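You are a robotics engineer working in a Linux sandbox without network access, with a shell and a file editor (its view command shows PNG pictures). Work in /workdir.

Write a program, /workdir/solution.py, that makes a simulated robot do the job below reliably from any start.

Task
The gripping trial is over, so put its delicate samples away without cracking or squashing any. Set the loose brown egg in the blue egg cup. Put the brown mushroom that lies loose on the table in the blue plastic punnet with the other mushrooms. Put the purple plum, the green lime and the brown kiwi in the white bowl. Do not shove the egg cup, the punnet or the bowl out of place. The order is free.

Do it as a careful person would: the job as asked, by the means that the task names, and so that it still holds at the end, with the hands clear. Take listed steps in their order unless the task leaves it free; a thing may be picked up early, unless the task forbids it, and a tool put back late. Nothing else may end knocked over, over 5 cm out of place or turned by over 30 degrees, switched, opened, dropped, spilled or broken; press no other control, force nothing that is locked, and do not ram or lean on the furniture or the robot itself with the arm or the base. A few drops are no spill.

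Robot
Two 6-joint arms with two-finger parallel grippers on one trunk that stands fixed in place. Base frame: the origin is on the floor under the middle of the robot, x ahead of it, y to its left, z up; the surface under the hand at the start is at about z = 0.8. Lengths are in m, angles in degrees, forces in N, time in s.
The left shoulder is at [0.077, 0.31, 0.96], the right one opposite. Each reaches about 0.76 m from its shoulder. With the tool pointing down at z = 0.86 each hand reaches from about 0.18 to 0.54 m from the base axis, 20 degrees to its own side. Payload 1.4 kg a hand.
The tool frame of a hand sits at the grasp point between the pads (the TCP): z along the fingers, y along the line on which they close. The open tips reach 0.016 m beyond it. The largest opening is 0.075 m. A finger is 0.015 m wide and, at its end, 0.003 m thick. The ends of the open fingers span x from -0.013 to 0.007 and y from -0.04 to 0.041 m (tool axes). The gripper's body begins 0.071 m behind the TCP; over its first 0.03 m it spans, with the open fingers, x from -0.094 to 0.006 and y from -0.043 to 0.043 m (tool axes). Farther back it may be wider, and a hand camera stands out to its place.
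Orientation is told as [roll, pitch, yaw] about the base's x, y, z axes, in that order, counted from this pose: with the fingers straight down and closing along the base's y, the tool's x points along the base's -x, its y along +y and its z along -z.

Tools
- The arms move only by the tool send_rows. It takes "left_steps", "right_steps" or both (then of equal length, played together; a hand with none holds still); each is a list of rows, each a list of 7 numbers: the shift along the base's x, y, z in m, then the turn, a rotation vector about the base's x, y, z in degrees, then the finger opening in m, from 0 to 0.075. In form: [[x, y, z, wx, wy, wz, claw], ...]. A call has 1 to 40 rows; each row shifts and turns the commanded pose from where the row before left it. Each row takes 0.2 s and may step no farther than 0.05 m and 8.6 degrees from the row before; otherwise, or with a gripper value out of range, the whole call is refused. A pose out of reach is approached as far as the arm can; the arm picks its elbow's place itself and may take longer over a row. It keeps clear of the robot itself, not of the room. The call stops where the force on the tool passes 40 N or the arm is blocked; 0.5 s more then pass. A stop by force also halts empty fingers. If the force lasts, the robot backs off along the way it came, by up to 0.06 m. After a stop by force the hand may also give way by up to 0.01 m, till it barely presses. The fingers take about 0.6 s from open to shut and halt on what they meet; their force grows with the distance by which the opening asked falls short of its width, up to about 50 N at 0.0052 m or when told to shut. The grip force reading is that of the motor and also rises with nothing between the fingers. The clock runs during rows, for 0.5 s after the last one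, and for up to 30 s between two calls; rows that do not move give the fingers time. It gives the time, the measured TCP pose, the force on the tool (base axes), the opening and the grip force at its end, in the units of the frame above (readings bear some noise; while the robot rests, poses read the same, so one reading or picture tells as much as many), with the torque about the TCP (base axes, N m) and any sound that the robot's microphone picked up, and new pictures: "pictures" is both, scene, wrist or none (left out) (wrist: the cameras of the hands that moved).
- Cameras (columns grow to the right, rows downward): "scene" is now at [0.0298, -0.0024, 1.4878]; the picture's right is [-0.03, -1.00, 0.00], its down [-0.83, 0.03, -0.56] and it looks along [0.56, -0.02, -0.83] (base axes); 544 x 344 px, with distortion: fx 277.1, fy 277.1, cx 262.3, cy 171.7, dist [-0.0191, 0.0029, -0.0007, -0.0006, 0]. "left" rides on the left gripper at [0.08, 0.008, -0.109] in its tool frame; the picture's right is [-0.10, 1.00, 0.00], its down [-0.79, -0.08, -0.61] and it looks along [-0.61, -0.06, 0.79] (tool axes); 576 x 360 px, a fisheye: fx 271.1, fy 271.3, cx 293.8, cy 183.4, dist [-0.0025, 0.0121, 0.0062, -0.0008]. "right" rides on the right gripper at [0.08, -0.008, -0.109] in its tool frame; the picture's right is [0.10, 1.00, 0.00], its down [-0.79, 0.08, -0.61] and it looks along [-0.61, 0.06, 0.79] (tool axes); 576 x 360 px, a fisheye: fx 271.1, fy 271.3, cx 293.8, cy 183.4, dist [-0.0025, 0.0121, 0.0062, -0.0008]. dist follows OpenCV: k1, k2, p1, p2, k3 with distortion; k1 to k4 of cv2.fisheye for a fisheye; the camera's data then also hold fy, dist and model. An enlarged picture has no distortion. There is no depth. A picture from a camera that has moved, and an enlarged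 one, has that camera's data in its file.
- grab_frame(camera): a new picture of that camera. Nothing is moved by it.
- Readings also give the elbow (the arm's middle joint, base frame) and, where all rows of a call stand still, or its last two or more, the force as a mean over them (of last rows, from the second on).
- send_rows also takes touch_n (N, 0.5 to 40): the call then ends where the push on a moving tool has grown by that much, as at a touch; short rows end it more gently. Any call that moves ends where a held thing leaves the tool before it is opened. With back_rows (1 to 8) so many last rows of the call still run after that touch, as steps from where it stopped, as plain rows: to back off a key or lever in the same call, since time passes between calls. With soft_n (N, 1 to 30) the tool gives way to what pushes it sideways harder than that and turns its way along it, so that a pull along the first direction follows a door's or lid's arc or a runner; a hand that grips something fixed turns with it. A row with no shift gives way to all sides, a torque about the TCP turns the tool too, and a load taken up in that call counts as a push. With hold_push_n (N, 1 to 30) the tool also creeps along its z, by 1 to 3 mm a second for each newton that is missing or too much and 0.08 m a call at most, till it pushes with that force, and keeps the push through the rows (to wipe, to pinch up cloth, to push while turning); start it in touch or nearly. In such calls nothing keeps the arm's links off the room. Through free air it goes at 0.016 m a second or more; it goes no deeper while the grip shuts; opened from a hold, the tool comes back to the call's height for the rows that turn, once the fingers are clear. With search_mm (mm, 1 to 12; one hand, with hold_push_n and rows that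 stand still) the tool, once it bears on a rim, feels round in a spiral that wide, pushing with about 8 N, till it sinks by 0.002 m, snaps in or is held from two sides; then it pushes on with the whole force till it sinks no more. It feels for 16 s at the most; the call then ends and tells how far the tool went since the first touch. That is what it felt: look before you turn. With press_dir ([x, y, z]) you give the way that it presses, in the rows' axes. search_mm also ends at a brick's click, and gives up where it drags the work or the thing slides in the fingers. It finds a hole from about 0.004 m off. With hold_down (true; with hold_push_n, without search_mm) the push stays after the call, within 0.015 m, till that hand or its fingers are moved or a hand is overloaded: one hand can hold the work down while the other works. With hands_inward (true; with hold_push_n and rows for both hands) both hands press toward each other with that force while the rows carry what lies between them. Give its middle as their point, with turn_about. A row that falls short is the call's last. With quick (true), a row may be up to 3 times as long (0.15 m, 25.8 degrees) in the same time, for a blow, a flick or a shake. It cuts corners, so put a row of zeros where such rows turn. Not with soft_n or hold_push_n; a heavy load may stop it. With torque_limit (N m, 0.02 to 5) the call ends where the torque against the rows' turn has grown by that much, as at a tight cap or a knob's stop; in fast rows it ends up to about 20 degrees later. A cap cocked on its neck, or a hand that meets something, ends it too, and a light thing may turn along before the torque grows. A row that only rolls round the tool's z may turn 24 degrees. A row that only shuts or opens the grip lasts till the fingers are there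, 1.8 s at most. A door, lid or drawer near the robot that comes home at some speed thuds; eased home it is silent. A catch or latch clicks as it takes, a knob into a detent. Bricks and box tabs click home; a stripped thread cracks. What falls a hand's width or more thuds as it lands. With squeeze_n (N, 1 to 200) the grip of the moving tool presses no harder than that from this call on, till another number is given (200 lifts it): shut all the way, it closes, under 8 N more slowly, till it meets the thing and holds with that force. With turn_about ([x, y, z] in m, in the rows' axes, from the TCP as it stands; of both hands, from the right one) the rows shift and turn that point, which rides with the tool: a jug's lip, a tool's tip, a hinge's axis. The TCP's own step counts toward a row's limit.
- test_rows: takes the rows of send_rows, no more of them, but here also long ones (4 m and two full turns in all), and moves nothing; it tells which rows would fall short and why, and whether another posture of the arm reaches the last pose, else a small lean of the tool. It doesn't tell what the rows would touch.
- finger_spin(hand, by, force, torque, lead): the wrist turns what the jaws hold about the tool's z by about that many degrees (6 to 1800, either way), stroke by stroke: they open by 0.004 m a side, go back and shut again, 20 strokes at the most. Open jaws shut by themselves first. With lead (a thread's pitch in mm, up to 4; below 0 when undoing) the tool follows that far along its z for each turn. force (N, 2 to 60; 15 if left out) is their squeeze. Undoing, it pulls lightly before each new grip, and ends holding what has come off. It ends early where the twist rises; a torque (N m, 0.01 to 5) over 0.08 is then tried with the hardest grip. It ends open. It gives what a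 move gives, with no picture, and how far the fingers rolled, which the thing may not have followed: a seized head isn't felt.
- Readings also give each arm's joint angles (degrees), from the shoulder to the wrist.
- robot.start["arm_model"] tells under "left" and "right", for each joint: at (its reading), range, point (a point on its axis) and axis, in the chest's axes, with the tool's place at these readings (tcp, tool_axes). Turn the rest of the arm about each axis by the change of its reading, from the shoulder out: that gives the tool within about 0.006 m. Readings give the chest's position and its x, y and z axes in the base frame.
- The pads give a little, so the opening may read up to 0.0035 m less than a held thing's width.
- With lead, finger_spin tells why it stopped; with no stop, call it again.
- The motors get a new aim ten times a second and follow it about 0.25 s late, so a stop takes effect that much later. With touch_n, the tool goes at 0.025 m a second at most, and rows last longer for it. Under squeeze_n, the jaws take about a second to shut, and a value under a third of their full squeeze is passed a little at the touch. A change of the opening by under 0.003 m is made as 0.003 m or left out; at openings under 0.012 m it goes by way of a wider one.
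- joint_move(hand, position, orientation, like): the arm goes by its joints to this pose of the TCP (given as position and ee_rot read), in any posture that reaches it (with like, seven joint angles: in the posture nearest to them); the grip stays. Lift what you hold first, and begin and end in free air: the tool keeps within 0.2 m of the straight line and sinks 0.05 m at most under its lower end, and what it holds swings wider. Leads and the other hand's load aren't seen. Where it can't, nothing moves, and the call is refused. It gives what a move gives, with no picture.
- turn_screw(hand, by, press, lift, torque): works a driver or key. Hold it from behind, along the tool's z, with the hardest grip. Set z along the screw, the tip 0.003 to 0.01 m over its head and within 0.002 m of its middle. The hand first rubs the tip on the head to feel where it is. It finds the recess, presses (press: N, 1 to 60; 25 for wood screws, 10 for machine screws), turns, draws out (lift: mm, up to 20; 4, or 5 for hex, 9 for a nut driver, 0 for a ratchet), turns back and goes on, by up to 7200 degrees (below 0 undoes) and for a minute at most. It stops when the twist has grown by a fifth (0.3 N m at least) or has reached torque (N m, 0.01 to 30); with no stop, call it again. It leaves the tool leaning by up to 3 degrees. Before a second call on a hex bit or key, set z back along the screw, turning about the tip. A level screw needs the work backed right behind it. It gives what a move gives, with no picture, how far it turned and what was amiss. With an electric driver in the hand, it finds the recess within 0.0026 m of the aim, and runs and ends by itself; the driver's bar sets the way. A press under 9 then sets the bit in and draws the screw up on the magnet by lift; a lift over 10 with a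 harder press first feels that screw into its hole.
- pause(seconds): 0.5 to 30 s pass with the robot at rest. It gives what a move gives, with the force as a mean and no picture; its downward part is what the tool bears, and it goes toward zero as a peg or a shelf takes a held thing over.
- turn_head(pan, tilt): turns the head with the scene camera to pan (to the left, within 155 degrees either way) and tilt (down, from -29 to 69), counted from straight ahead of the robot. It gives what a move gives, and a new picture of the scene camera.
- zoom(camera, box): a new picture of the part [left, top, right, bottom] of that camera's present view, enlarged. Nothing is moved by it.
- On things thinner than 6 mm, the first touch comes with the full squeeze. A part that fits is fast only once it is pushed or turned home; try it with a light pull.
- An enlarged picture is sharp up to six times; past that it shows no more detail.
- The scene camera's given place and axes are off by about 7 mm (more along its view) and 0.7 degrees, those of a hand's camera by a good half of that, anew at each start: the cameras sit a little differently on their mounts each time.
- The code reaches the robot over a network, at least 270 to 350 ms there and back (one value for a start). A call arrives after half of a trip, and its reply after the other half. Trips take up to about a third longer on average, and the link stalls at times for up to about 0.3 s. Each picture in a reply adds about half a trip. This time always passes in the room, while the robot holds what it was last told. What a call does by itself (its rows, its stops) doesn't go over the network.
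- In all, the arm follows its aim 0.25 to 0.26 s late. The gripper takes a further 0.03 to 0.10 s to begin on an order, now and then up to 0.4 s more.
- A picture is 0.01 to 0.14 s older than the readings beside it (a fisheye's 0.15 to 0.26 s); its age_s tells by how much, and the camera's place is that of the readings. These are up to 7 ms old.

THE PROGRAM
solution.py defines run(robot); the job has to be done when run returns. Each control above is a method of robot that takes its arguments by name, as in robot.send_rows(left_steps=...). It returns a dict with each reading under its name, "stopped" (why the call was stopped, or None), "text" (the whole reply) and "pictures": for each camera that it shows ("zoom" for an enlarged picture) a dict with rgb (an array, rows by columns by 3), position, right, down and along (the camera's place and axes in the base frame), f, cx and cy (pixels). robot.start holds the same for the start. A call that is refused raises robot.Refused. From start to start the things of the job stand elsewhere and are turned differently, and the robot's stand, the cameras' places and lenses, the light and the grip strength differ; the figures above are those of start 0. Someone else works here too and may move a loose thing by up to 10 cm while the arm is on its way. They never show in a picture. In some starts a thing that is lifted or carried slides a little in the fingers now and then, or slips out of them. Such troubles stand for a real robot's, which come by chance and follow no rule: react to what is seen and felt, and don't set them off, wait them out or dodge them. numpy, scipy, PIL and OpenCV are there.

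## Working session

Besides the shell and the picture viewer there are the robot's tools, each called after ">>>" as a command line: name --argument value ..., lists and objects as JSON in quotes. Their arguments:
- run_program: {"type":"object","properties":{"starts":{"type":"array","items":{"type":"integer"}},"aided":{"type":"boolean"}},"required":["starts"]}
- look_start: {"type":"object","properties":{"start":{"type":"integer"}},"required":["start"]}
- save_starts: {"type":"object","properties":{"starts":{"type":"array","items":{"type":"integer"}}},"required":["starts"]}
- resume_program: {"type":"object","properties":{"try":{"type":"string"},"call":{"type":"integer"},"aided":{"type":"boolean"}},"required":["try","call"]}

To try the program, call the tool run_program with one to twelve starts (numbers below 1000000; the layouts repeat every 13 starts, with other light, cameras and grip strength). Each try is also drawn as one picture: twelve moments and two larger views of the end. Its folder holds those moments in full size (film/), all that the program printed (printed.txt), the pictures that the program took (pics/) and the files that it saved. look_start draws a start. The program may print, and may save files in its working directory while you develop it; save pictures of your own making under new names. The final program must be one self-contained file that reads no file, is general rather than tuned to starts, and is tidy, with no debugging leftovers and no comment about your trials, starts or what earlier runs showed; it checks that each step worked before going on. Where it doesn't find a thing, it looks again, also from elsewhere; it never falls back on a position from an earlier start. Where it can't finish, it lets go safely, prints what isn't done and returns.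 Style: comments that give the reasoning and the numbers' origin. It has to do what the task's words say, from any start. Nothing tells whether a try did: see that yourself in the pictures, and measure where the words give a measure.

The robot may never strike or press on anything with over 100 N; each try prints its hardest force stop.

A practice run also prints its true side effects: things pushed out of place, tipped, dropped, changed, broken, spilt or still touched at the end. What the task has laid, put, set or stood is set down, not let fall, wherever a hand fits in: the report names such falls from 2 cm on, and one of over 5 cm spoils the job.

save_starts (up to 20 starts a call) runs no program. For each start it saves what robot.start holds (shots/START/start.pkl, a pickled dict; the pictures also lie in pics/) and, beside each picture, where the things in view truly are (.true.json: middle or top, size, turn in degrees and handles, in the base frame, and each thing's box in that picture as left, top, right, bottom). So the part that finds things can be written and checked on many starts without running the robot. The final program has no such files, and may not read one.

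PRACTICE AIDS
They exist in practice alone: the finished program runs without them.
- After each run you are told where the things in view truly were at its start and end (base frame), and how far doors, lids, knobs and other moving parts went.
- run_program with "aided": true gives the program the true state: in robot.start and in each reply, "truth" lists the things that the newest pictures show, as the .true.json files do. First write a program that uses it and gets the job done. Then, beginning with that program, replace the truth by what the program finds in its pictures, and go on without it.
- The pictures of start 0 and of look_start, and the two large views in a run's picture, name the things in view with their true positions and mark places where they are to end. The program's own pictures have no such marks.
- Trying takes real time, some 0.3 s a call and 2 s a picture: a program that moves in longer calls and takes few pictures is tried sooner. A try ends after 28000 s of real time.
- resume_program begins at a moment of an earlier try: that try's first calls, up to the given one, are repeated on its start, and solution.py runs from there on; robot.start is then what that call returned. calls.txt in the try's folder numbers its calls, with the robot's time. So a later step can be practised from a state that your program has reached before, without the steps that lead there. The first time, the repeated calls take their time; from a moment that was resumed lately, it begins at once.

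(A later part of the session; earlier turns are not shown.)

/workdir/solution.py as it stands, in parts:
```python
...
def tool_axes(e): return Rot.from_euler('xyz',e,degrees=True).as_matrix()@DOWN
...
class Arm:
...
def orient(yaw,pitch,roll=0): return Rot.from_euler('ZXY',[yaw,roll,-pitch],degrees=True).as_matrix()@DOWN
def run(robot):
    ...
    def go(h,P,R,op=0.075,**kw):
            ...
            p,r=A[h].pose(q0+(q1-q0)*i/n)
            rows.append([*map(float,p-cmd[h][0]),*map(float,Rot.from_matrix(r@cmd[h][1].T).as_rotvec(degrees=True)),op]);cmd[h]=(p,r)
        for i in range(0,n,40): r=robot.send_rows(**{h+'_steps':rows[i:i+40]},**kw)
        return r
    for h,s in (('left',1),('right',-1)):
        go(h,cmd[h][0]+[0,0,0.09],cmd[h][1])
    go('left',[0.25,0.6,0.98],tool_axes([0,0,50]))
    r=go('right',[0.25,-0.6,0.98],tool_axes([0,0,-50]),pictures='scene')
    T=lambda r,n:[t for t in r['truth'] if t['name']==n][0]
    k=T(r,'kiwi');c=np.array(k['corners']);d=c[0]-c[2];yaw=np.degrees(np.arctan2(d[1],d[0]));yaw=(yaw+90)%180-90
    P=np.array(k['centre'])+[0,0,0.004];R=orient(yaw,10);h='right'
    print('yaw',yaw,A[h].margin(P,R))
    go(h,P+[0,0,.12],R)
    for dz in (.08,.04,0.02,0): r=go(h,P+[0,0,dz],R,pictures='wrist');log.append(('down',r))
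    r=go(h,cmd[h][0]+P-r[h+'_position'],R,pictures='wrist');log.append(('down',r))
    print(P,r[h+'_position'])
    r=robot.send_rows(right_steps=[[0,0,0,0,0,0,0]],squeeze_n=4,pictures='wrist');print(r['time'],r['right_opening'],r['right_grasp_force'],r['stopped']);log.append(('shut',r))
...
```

View /workdir/dev/m1.png

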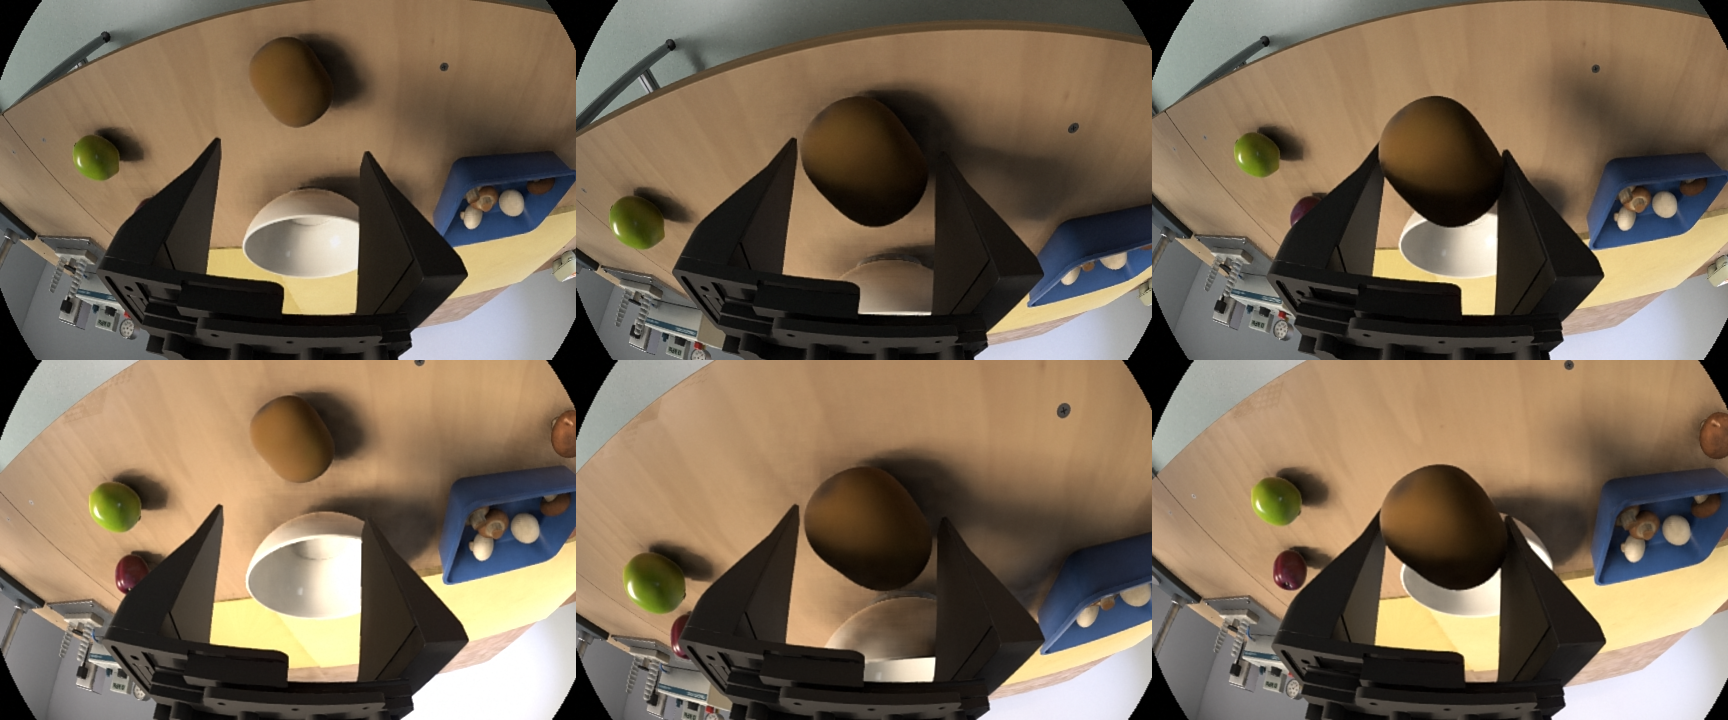

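>>> save_starts --starts '[20,21,22,23,24,25,26,27,28,29,30,31,32,33,34,35,36,37,38,39]'

```text
shots/20: start.pkl, pics/000_scene.true.json, pics/000_right.true.json, pics/000_left.true.json
shots/21: start.pkl, pics/000_scene.true.json, pics/000_right.true.json, pics/000_left.true.json
shots/22: start.pkl, pics/000_scene.true.json, pics/000_right.true.json, pics/000_left.true.json
shots/23: start.pkl, pics/000_scene.true.json, pics/000_right.true.json, pics/000_left.true.json
shots/24: start.pkl, pics/000_scene.true.json, pics/000_right.true.json, pics/000_left.true.json
shots/25: start.pkl, pics/000_scene.true.json, pics/000_right.true.json, pics/000_left.true.json
shots/26: start.pkl, pics/000_scene.true.json, pics/000_right.true.json, pics/000_left.true.json
shots/27: start.pkl, pics/000_scene.true.json, pics/000_right.true.json, pics/000_left.true.json
shots/28: start.pkl, pics/000_scene.true.json, pics/000_right.true.json, pics/000_left.true.json
shots/29: start.pkl, pics/000_scene.true.json, pics/000_right.true.json, pics/000_left.true.json
shots/30: start.pkl, pics/000_scene.true.json, pics/000_right.true.json, pics/000_left.true.json
shots/31: start.pkl, pics/000_scene.true.json, pics/000_right.true.json, pics/000_left.true.json
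shots/32: start.pkl, pics/000_scene.true.json, pics/000_right.true.json, pics/000_left.true.json
shots/33: start.pkl, pics/000_scene.true.json, pics/000_right.true.json, pics/000_left.true.json
shots/34: start.pkl, pics/000_scene.true.json, pics/000_right.true.json, pics/000_left.true.json
shots/35: start.pkl, pics/000_scene.true.json, pics/000_right.true.json, pics/000_left.true.json
shots/36: start.pkl, pics/000_scene.true.json, pics/000_right.true.json, pics/000_left.true.json
shots/37: start.pkl, pics/000_scene.true.json, pics/000_right.true.json, pics/000_left.true.json
shots/38: start.pkl, pics/000_scene.true.json, pics/000_right.true.json, pics/000_left.true.json
shots/39: start.pkl, pics/000_scene.true.json, pics/000_right.true.json, pics/000_left.true.json
```

```bash
cd /workdir
cat > dev/col.py <<'E'
import pickle,json,numpy as np,cv2
np.set_printoptions(precision=2,suppress=True,linewidth=150)
def feat(rgb):
    l=np.log(cv2.GaussianBlur(rgb.astype('f4'),(0,0),0.7)+6)
    return np.dstack([l.mean(2),l[...,0]-l[...,1],l[...,1]-l[...,2]])
res={};tab=[]
for s in range(40):
    d=pickle.load(open(f'shots/{s}/start.pkl','rb'));p=d['pictures']['scene'];F=feat(p['rgb'])
    def px(X):
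        v=np.array(X)-p['position'];w=v@p['along'];return p['cx']+p['f']*(v@p['right'])/w,p['cy']+p['f']*(v@p['down'])/w
    th=json.load(open(f'shots/{s}/pics/000_scene.true.json'))['things']
    pun=[t for t in th if t['name']=='mushroom punnet'][0]['centre']
    g=np.array([[pun[0]+x,pun[1]+y,0.8] for x in np.arange(-.2,0.02,.01) for y in np.arange(-.35,.15,.01)]);u,v=px(g)
    t0=np.median(F[v.astype(int),u.astype(int)],0);tab.append(t0)
    for t in th:
        if 'box' in t and t['name'] in('egg','kiwi','lime','plum','brown mushroom','cereal bowl'):
            b=t['box'];w=b[2]-b[0];h=b[3]-b[1]
            exp=p['f']*0.043/np.linalg.norm(np.array(t['centre'])-p['position'])
            if min(w,h)<exp: continue
            res.setdefault(t['name'],[]).append(np.median(F[b[1]+h//4:b[3]-h//4+1,b[0]+w//4:b[2]-w//4+1].reshape(-1,3),0)-t0)
print('table',np.percentile(tab,[0,10,50,90,100],axis=0).T.tolist().__class__,np.percentile(tab,[0,10,50,90,100],axis=0).T)
for k,v in res.items(): print(k,len(v),*np.percentile(v,[0,10,50,90,100],axis=0).T)
E
sleep 1; python3 dev/col.py
```

```text
table <class 'list'> [[4.11 4.33 4.49 4.65 4.69]
 [0.12 0.16 0.2  0.24 0.29]
 [0.2  0.23 0.28 0.33 0.36]]
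egg 31 [0.06 0.12 0.25 0.37 0.4 ] [0.08 0.12 0.16 0.18 0.19] [-0.09 -0.02  0.03  0.05  0.06]
brown mushroom 35 [-0.84 -0.67 -0.47 -0.37 -0.27] [0.16 0.17 0.18 0.2  0.22] [0.07 0.07 0.09 0.11 0.12]
cereal bowl 40 [0.29 0.39 0.72 0.85 0.94] [-0.16 -0.16 -0.15 -0.14 -0.14] [-0.18 -0.18 -0.17 -0.15 -0.14]
lime 35 [-0.71 -0.68 -0.29  0.1   0.12] [-0.37 -0.34 -0.31 -0.21 -0.16] [-0.02  0.5   0.82  1.01  1.1 ]
kiwi 40 [-1.09 -0.99 -0.44 -0.36 -0.24] [0.1  0.11 0.13 0.14 0.15] [0.33 0.35 0.38 0.41 0.44]
plum 30 [-0.86 -0.81 -0.54 -0.3  -0.22] [0.21 0.28 0.42 0.55 0.57] [-0.45 -0.42 -0.39 -0.35 -0.28]
```

```bash
cd /workdir; cat > dev/t.py <<'E'
import pickle,numpy as np,cv2
def feat(rgb,s=1.0):
    l=np.log(cv2.GaussianBlur(rgb.astype('f4'),(0,0),s)+6)
    return np.dstack([l.mean(2),l[...,0]-l[...,1],l[...,1]-l[...,2]])
def show(rgb):
    F=feat(rgb);m=(F[...,1]>0.08)&(F[...,2]>0.12)&(F[...,2]<0.45)&(F[...,0]>4)
    F=F-np.median(F[m],0)
    g=lambda a,k:cv2.applyColorMap(np.clip(128+a*k,0,255).astype('u1'),cv2.COLORMAP_TURBO)
    return cv2.resize(np.hstack([rgb[...,::-1],g(F[...,1],500),g(F[...,2],300)]),(1440,300))
ims=[cv2.imread('runs/002_start0/pics/004_zoom.png')[...,::-1],cv2.imread('runs/002_start0/pics/005_zoom.png')[...,::-1]]
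ims+=[pickle.load(open(f'shots/{s}/start.pkl','rb'))['pictures'][c]['rgb'] for s,c in((4,'left'),(7,'left'))]
ims+=[pickle.load(open(f'runs/005_start0/log.pkl','rb'))[4][1]['pictures']['right']['rgb']]
cv2.imwrite('dev/m1.png',np.vstack([show(i) for i in ims]))
E
python3 dev/t.py
```

```text
(no output)
```

View /workdir/dev/m1.png

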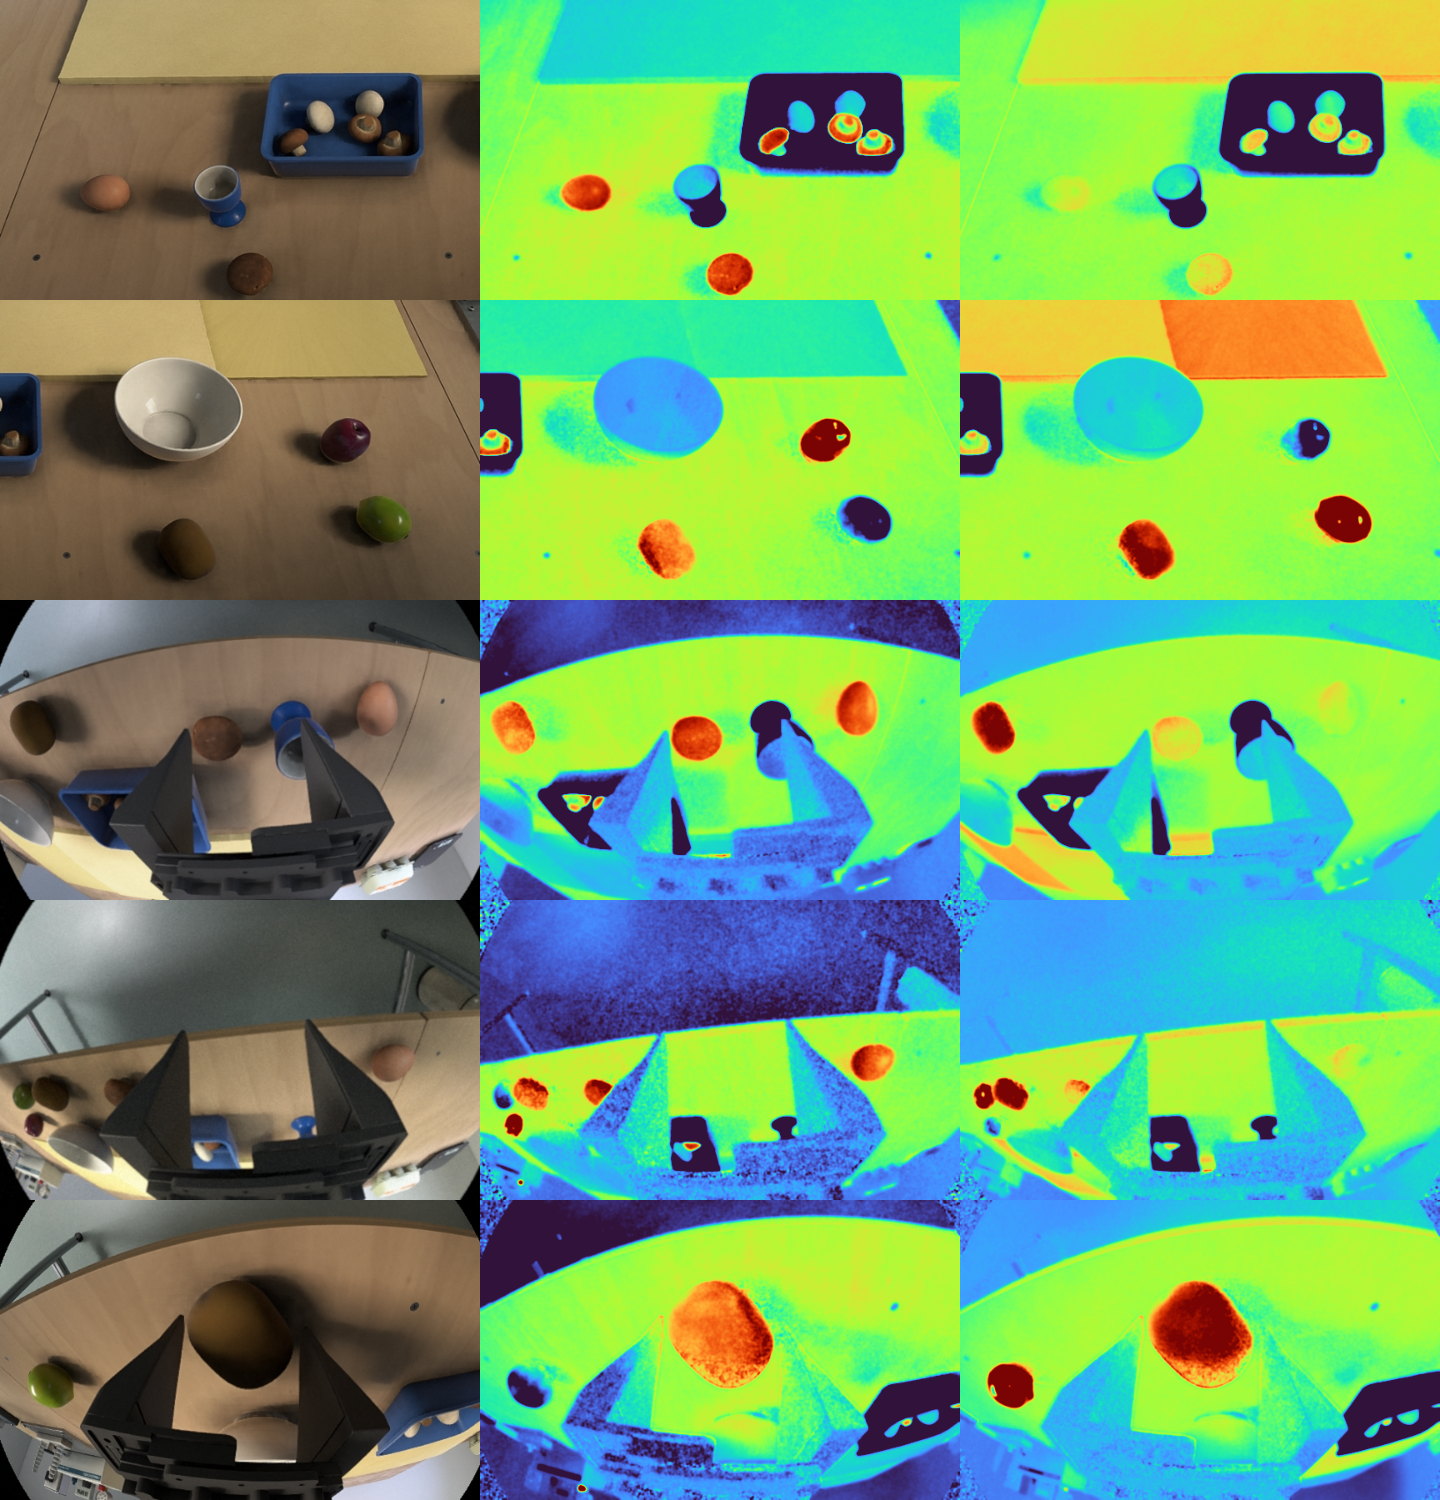

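```bash
cd /workdir
python3 - <<'E'
s=open('solution.py').read()
s=s[:s.index("    T=lambda r,n")]
s+='''    r=robot.turn_head(pan=0,tilt=52)
    p=r['pictures']['scene']
    def zm(cam,p,X,rad):
        v=np.array(X)-p['position'];c=np.array([v@p['right'],v@p['down'],v@p['along']]);t=np.hypot(c[0],c[1])
        k=np.arctan2(t,c[2])/t if cam!='scene' else 1/c[2]
        u,w=p['cx']+p['f']*k*c[0],p['cy']+p['f']*k*c[1];a=p['f']*rad/np.linalg.norm(v)
        H,W=p['rgb'].shape[:2]
        z=robot.zoom(camera=cam,box=[int(max(u-a,0)),int(max(w-a,0)),int(min(u+a,W)),int(min(w+a,H))]);log.append((cam,X,z));print(z['text'],z['pictures']['zoom']['rgb'].shape)
    zm('scene',p,[0.6,0.24,0.82],0.1)
    zm('scene',p,[0.588,0.069,0.82],0.13)
    zm('scene',p,[0.578,-0.16,0.83],0.11)
    for h,P,y,pi,X,rad in [('left',(0.515,0.29,0.875),0,50,(0.6,0.29,0.831),0.06),('left',(0.41,0.16,0.865),-35,45,(0.474,0.111,0.819),0.05),('left',(0.40,0.08,0.93),0,25,(0.588,0.069,0.825),0.13),
        ('right',(0.44,-0.26,0.885),35,50,(0.578,-0.16,0.834),0.11),('right',(0.49,-0.42,0.885),0,35,(0.561,-0.411,0.827),0.05),('right',(0.38,-0.33,0.87),0,40,(0.456,-0.344,0.824),0.05)]:
        go(h,np.array([*P[:2],0.96]),orient(y,pi));go(h,np.array(P),orient(y,pi));r=robot.grab_frame(camera=h);log.append((h,None,r))
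        zm(h,r['pictures'][h],X,rad)
        go(h,np.array([*P[:2],0.96]),orient(y,pi))
        if rad==0.13: go('left',[0.25,0.6,0.98],tool_axes([0,0,50]))
    pickle.dump(log,open('log.pkl','wb'))
'''
open('solution.py','w').write(s)
E
```

```text
(no output)
```

>>> run_program --starts '[11]'

```text
start 11: the program ran to its end; ended at 74 s after 39 calls; force stops 0; side effects: none; picture: runs/007_start11/film.png
truly, at the start (base frame, m): egg middle [0.613, 0.182, 0.825], turned -68.0 degrees; egg cup middle [0.6, 0.29, 0.831], turned 50.0 degrees; brown mushroom middle [0.474, 0.111, 0.819], turned -130.0 degrees; mushroom punnet middle [0.588, 0.069, 0.825], turned -90.0 degrees; plum middle [0.561, -0.411, 0.827]; cereal bowl middle [0.578, -0.16, 0.834], turned -90.0 degrees; lime middle [0.456, -0.344, 0.824]; kiwi middle [0.448, -0.156, 0.823]; small brown mushroom middle [0.566, 0.132, 0.82], turned 109.0 degrees; white mushroom middle [0.608, 0.104, 0.819], turned 10.0 degrees; small brown mushroom middle [0.593, 0.045, 0.82], turned 43.0 degrees; small brown mushroom middle [0.562, 0.008, 0.821], turned -50.0 degrees; white mushroom middle [0.63, 0.039, 0.818], turned -133.0 degrees
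truly, at the end (base frame, m): egg middle [0.613, 0.182, 0.825], turned -68.0 degrees; egg cup middle [0.6, 0.29, 0.831], turned 50.0 degrees; brown mushroom middle [0.474, 0.111, 0.819], turned -130.0 degrees; mushroom punnet middle [0.588, 0.069, 0.825], turned -90.0 degrees; plum middle [0.561, -0.411, 0.827]; cereal bowl middle [0.578, -0.16, 0.834], turned -90.0 degrees; lime middle [0.456, -0.344, 0.824]; kiwi middle [0.448, -0.156, 0.823]; small brown mushroom middle [0.562, 0.008, 0.821], turned -50.0 degrees
truly, parts that move: force gauge slides from 0 (shut) to 65 (open) mm: -0 at the start, -0 to -0 on the way, -0 at the end; left soft finger tip turns from 0 (shut) to 40 (open) degrees: -0 at the start, -0 to -0 on the way, -0 at the end; left soft finger upper link turns from 0 (shut) to 40 (open) degrees: -0.1 at the start, -0.1 to -0.1 on the way, -0.1 at the end; left soft finger lower link turns from 0 (shut) to 40 (open) degrees: -0.1 at the start, -0.1 to -0.1 on the way, -0.1 at the end; left soft finger root turns from 0 (shut) to 40 (open) degrees: -0.2 at the start, -0.2 to -0.2 on the way, -0.2 at the end; right soft finger tip turns from 0 (shut) to 40 (open) degrees: -0 at the start, -0 to -0 on the way, -0 at the end; right soft finger upper link turns from 0 (shut) to 40 (open) degrees: -0.1 at the start, -0.1 to -0.1 on the way, -0.1 at the end; right soft finger lower link turns from 0 (shut) to 40 (open) degrees: -0.1 at the start, -0.1 to -0.1 on the way, -0.1 at the end
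6.15 times; it has an f, cx and cy of its own (346, 544, 3)
4.49 times; it has an f, cx and cy of its own (346, 544, 3)
5.39 times; it has an f, cx and cy of its own (346, 544, 3)
3.64 times; it has an f, cx and cy of its own (576, 576, 3)
4.43 times; it has an f, cx and cy of its own (576, 576, 3)
2.61 times; it has an f, cx and cy of its own (576, 576, 3)
2.58 times; it has an f, cx and cy of its own (576, 576, 3)
4.44 times; it has an f, cx and cy of its own (576, 576, 3)
4.32 times; it has an f, cx and cy of its own (576, 576, 3)
```

```bash
cd /workdir; cat > dev/t.py <<'E'
import pickle,numpy as np,cv2
log=pickle.load(open('runs/007_start11/log.pkl','rb'))
z=[r['pictures']['zoom']['rgb'][...,::-1] for c,X,r in log if X is not None]
g=lambda im:(255*(im/255.)**0.75).astype('u1')
top=np.hstack([cv2.resize(a,(500,318)) for a in z[:3]])
rest=[cv2.resize(a,(500,500)) for a in z[3:]]
cv2.imwrite('dev/m1.png',g(np.vstack([top,np.hstack(rest[:3]),np.hstack(rest[3:])])))
E
python3 dev/t.py
```

```text
(no output)
```

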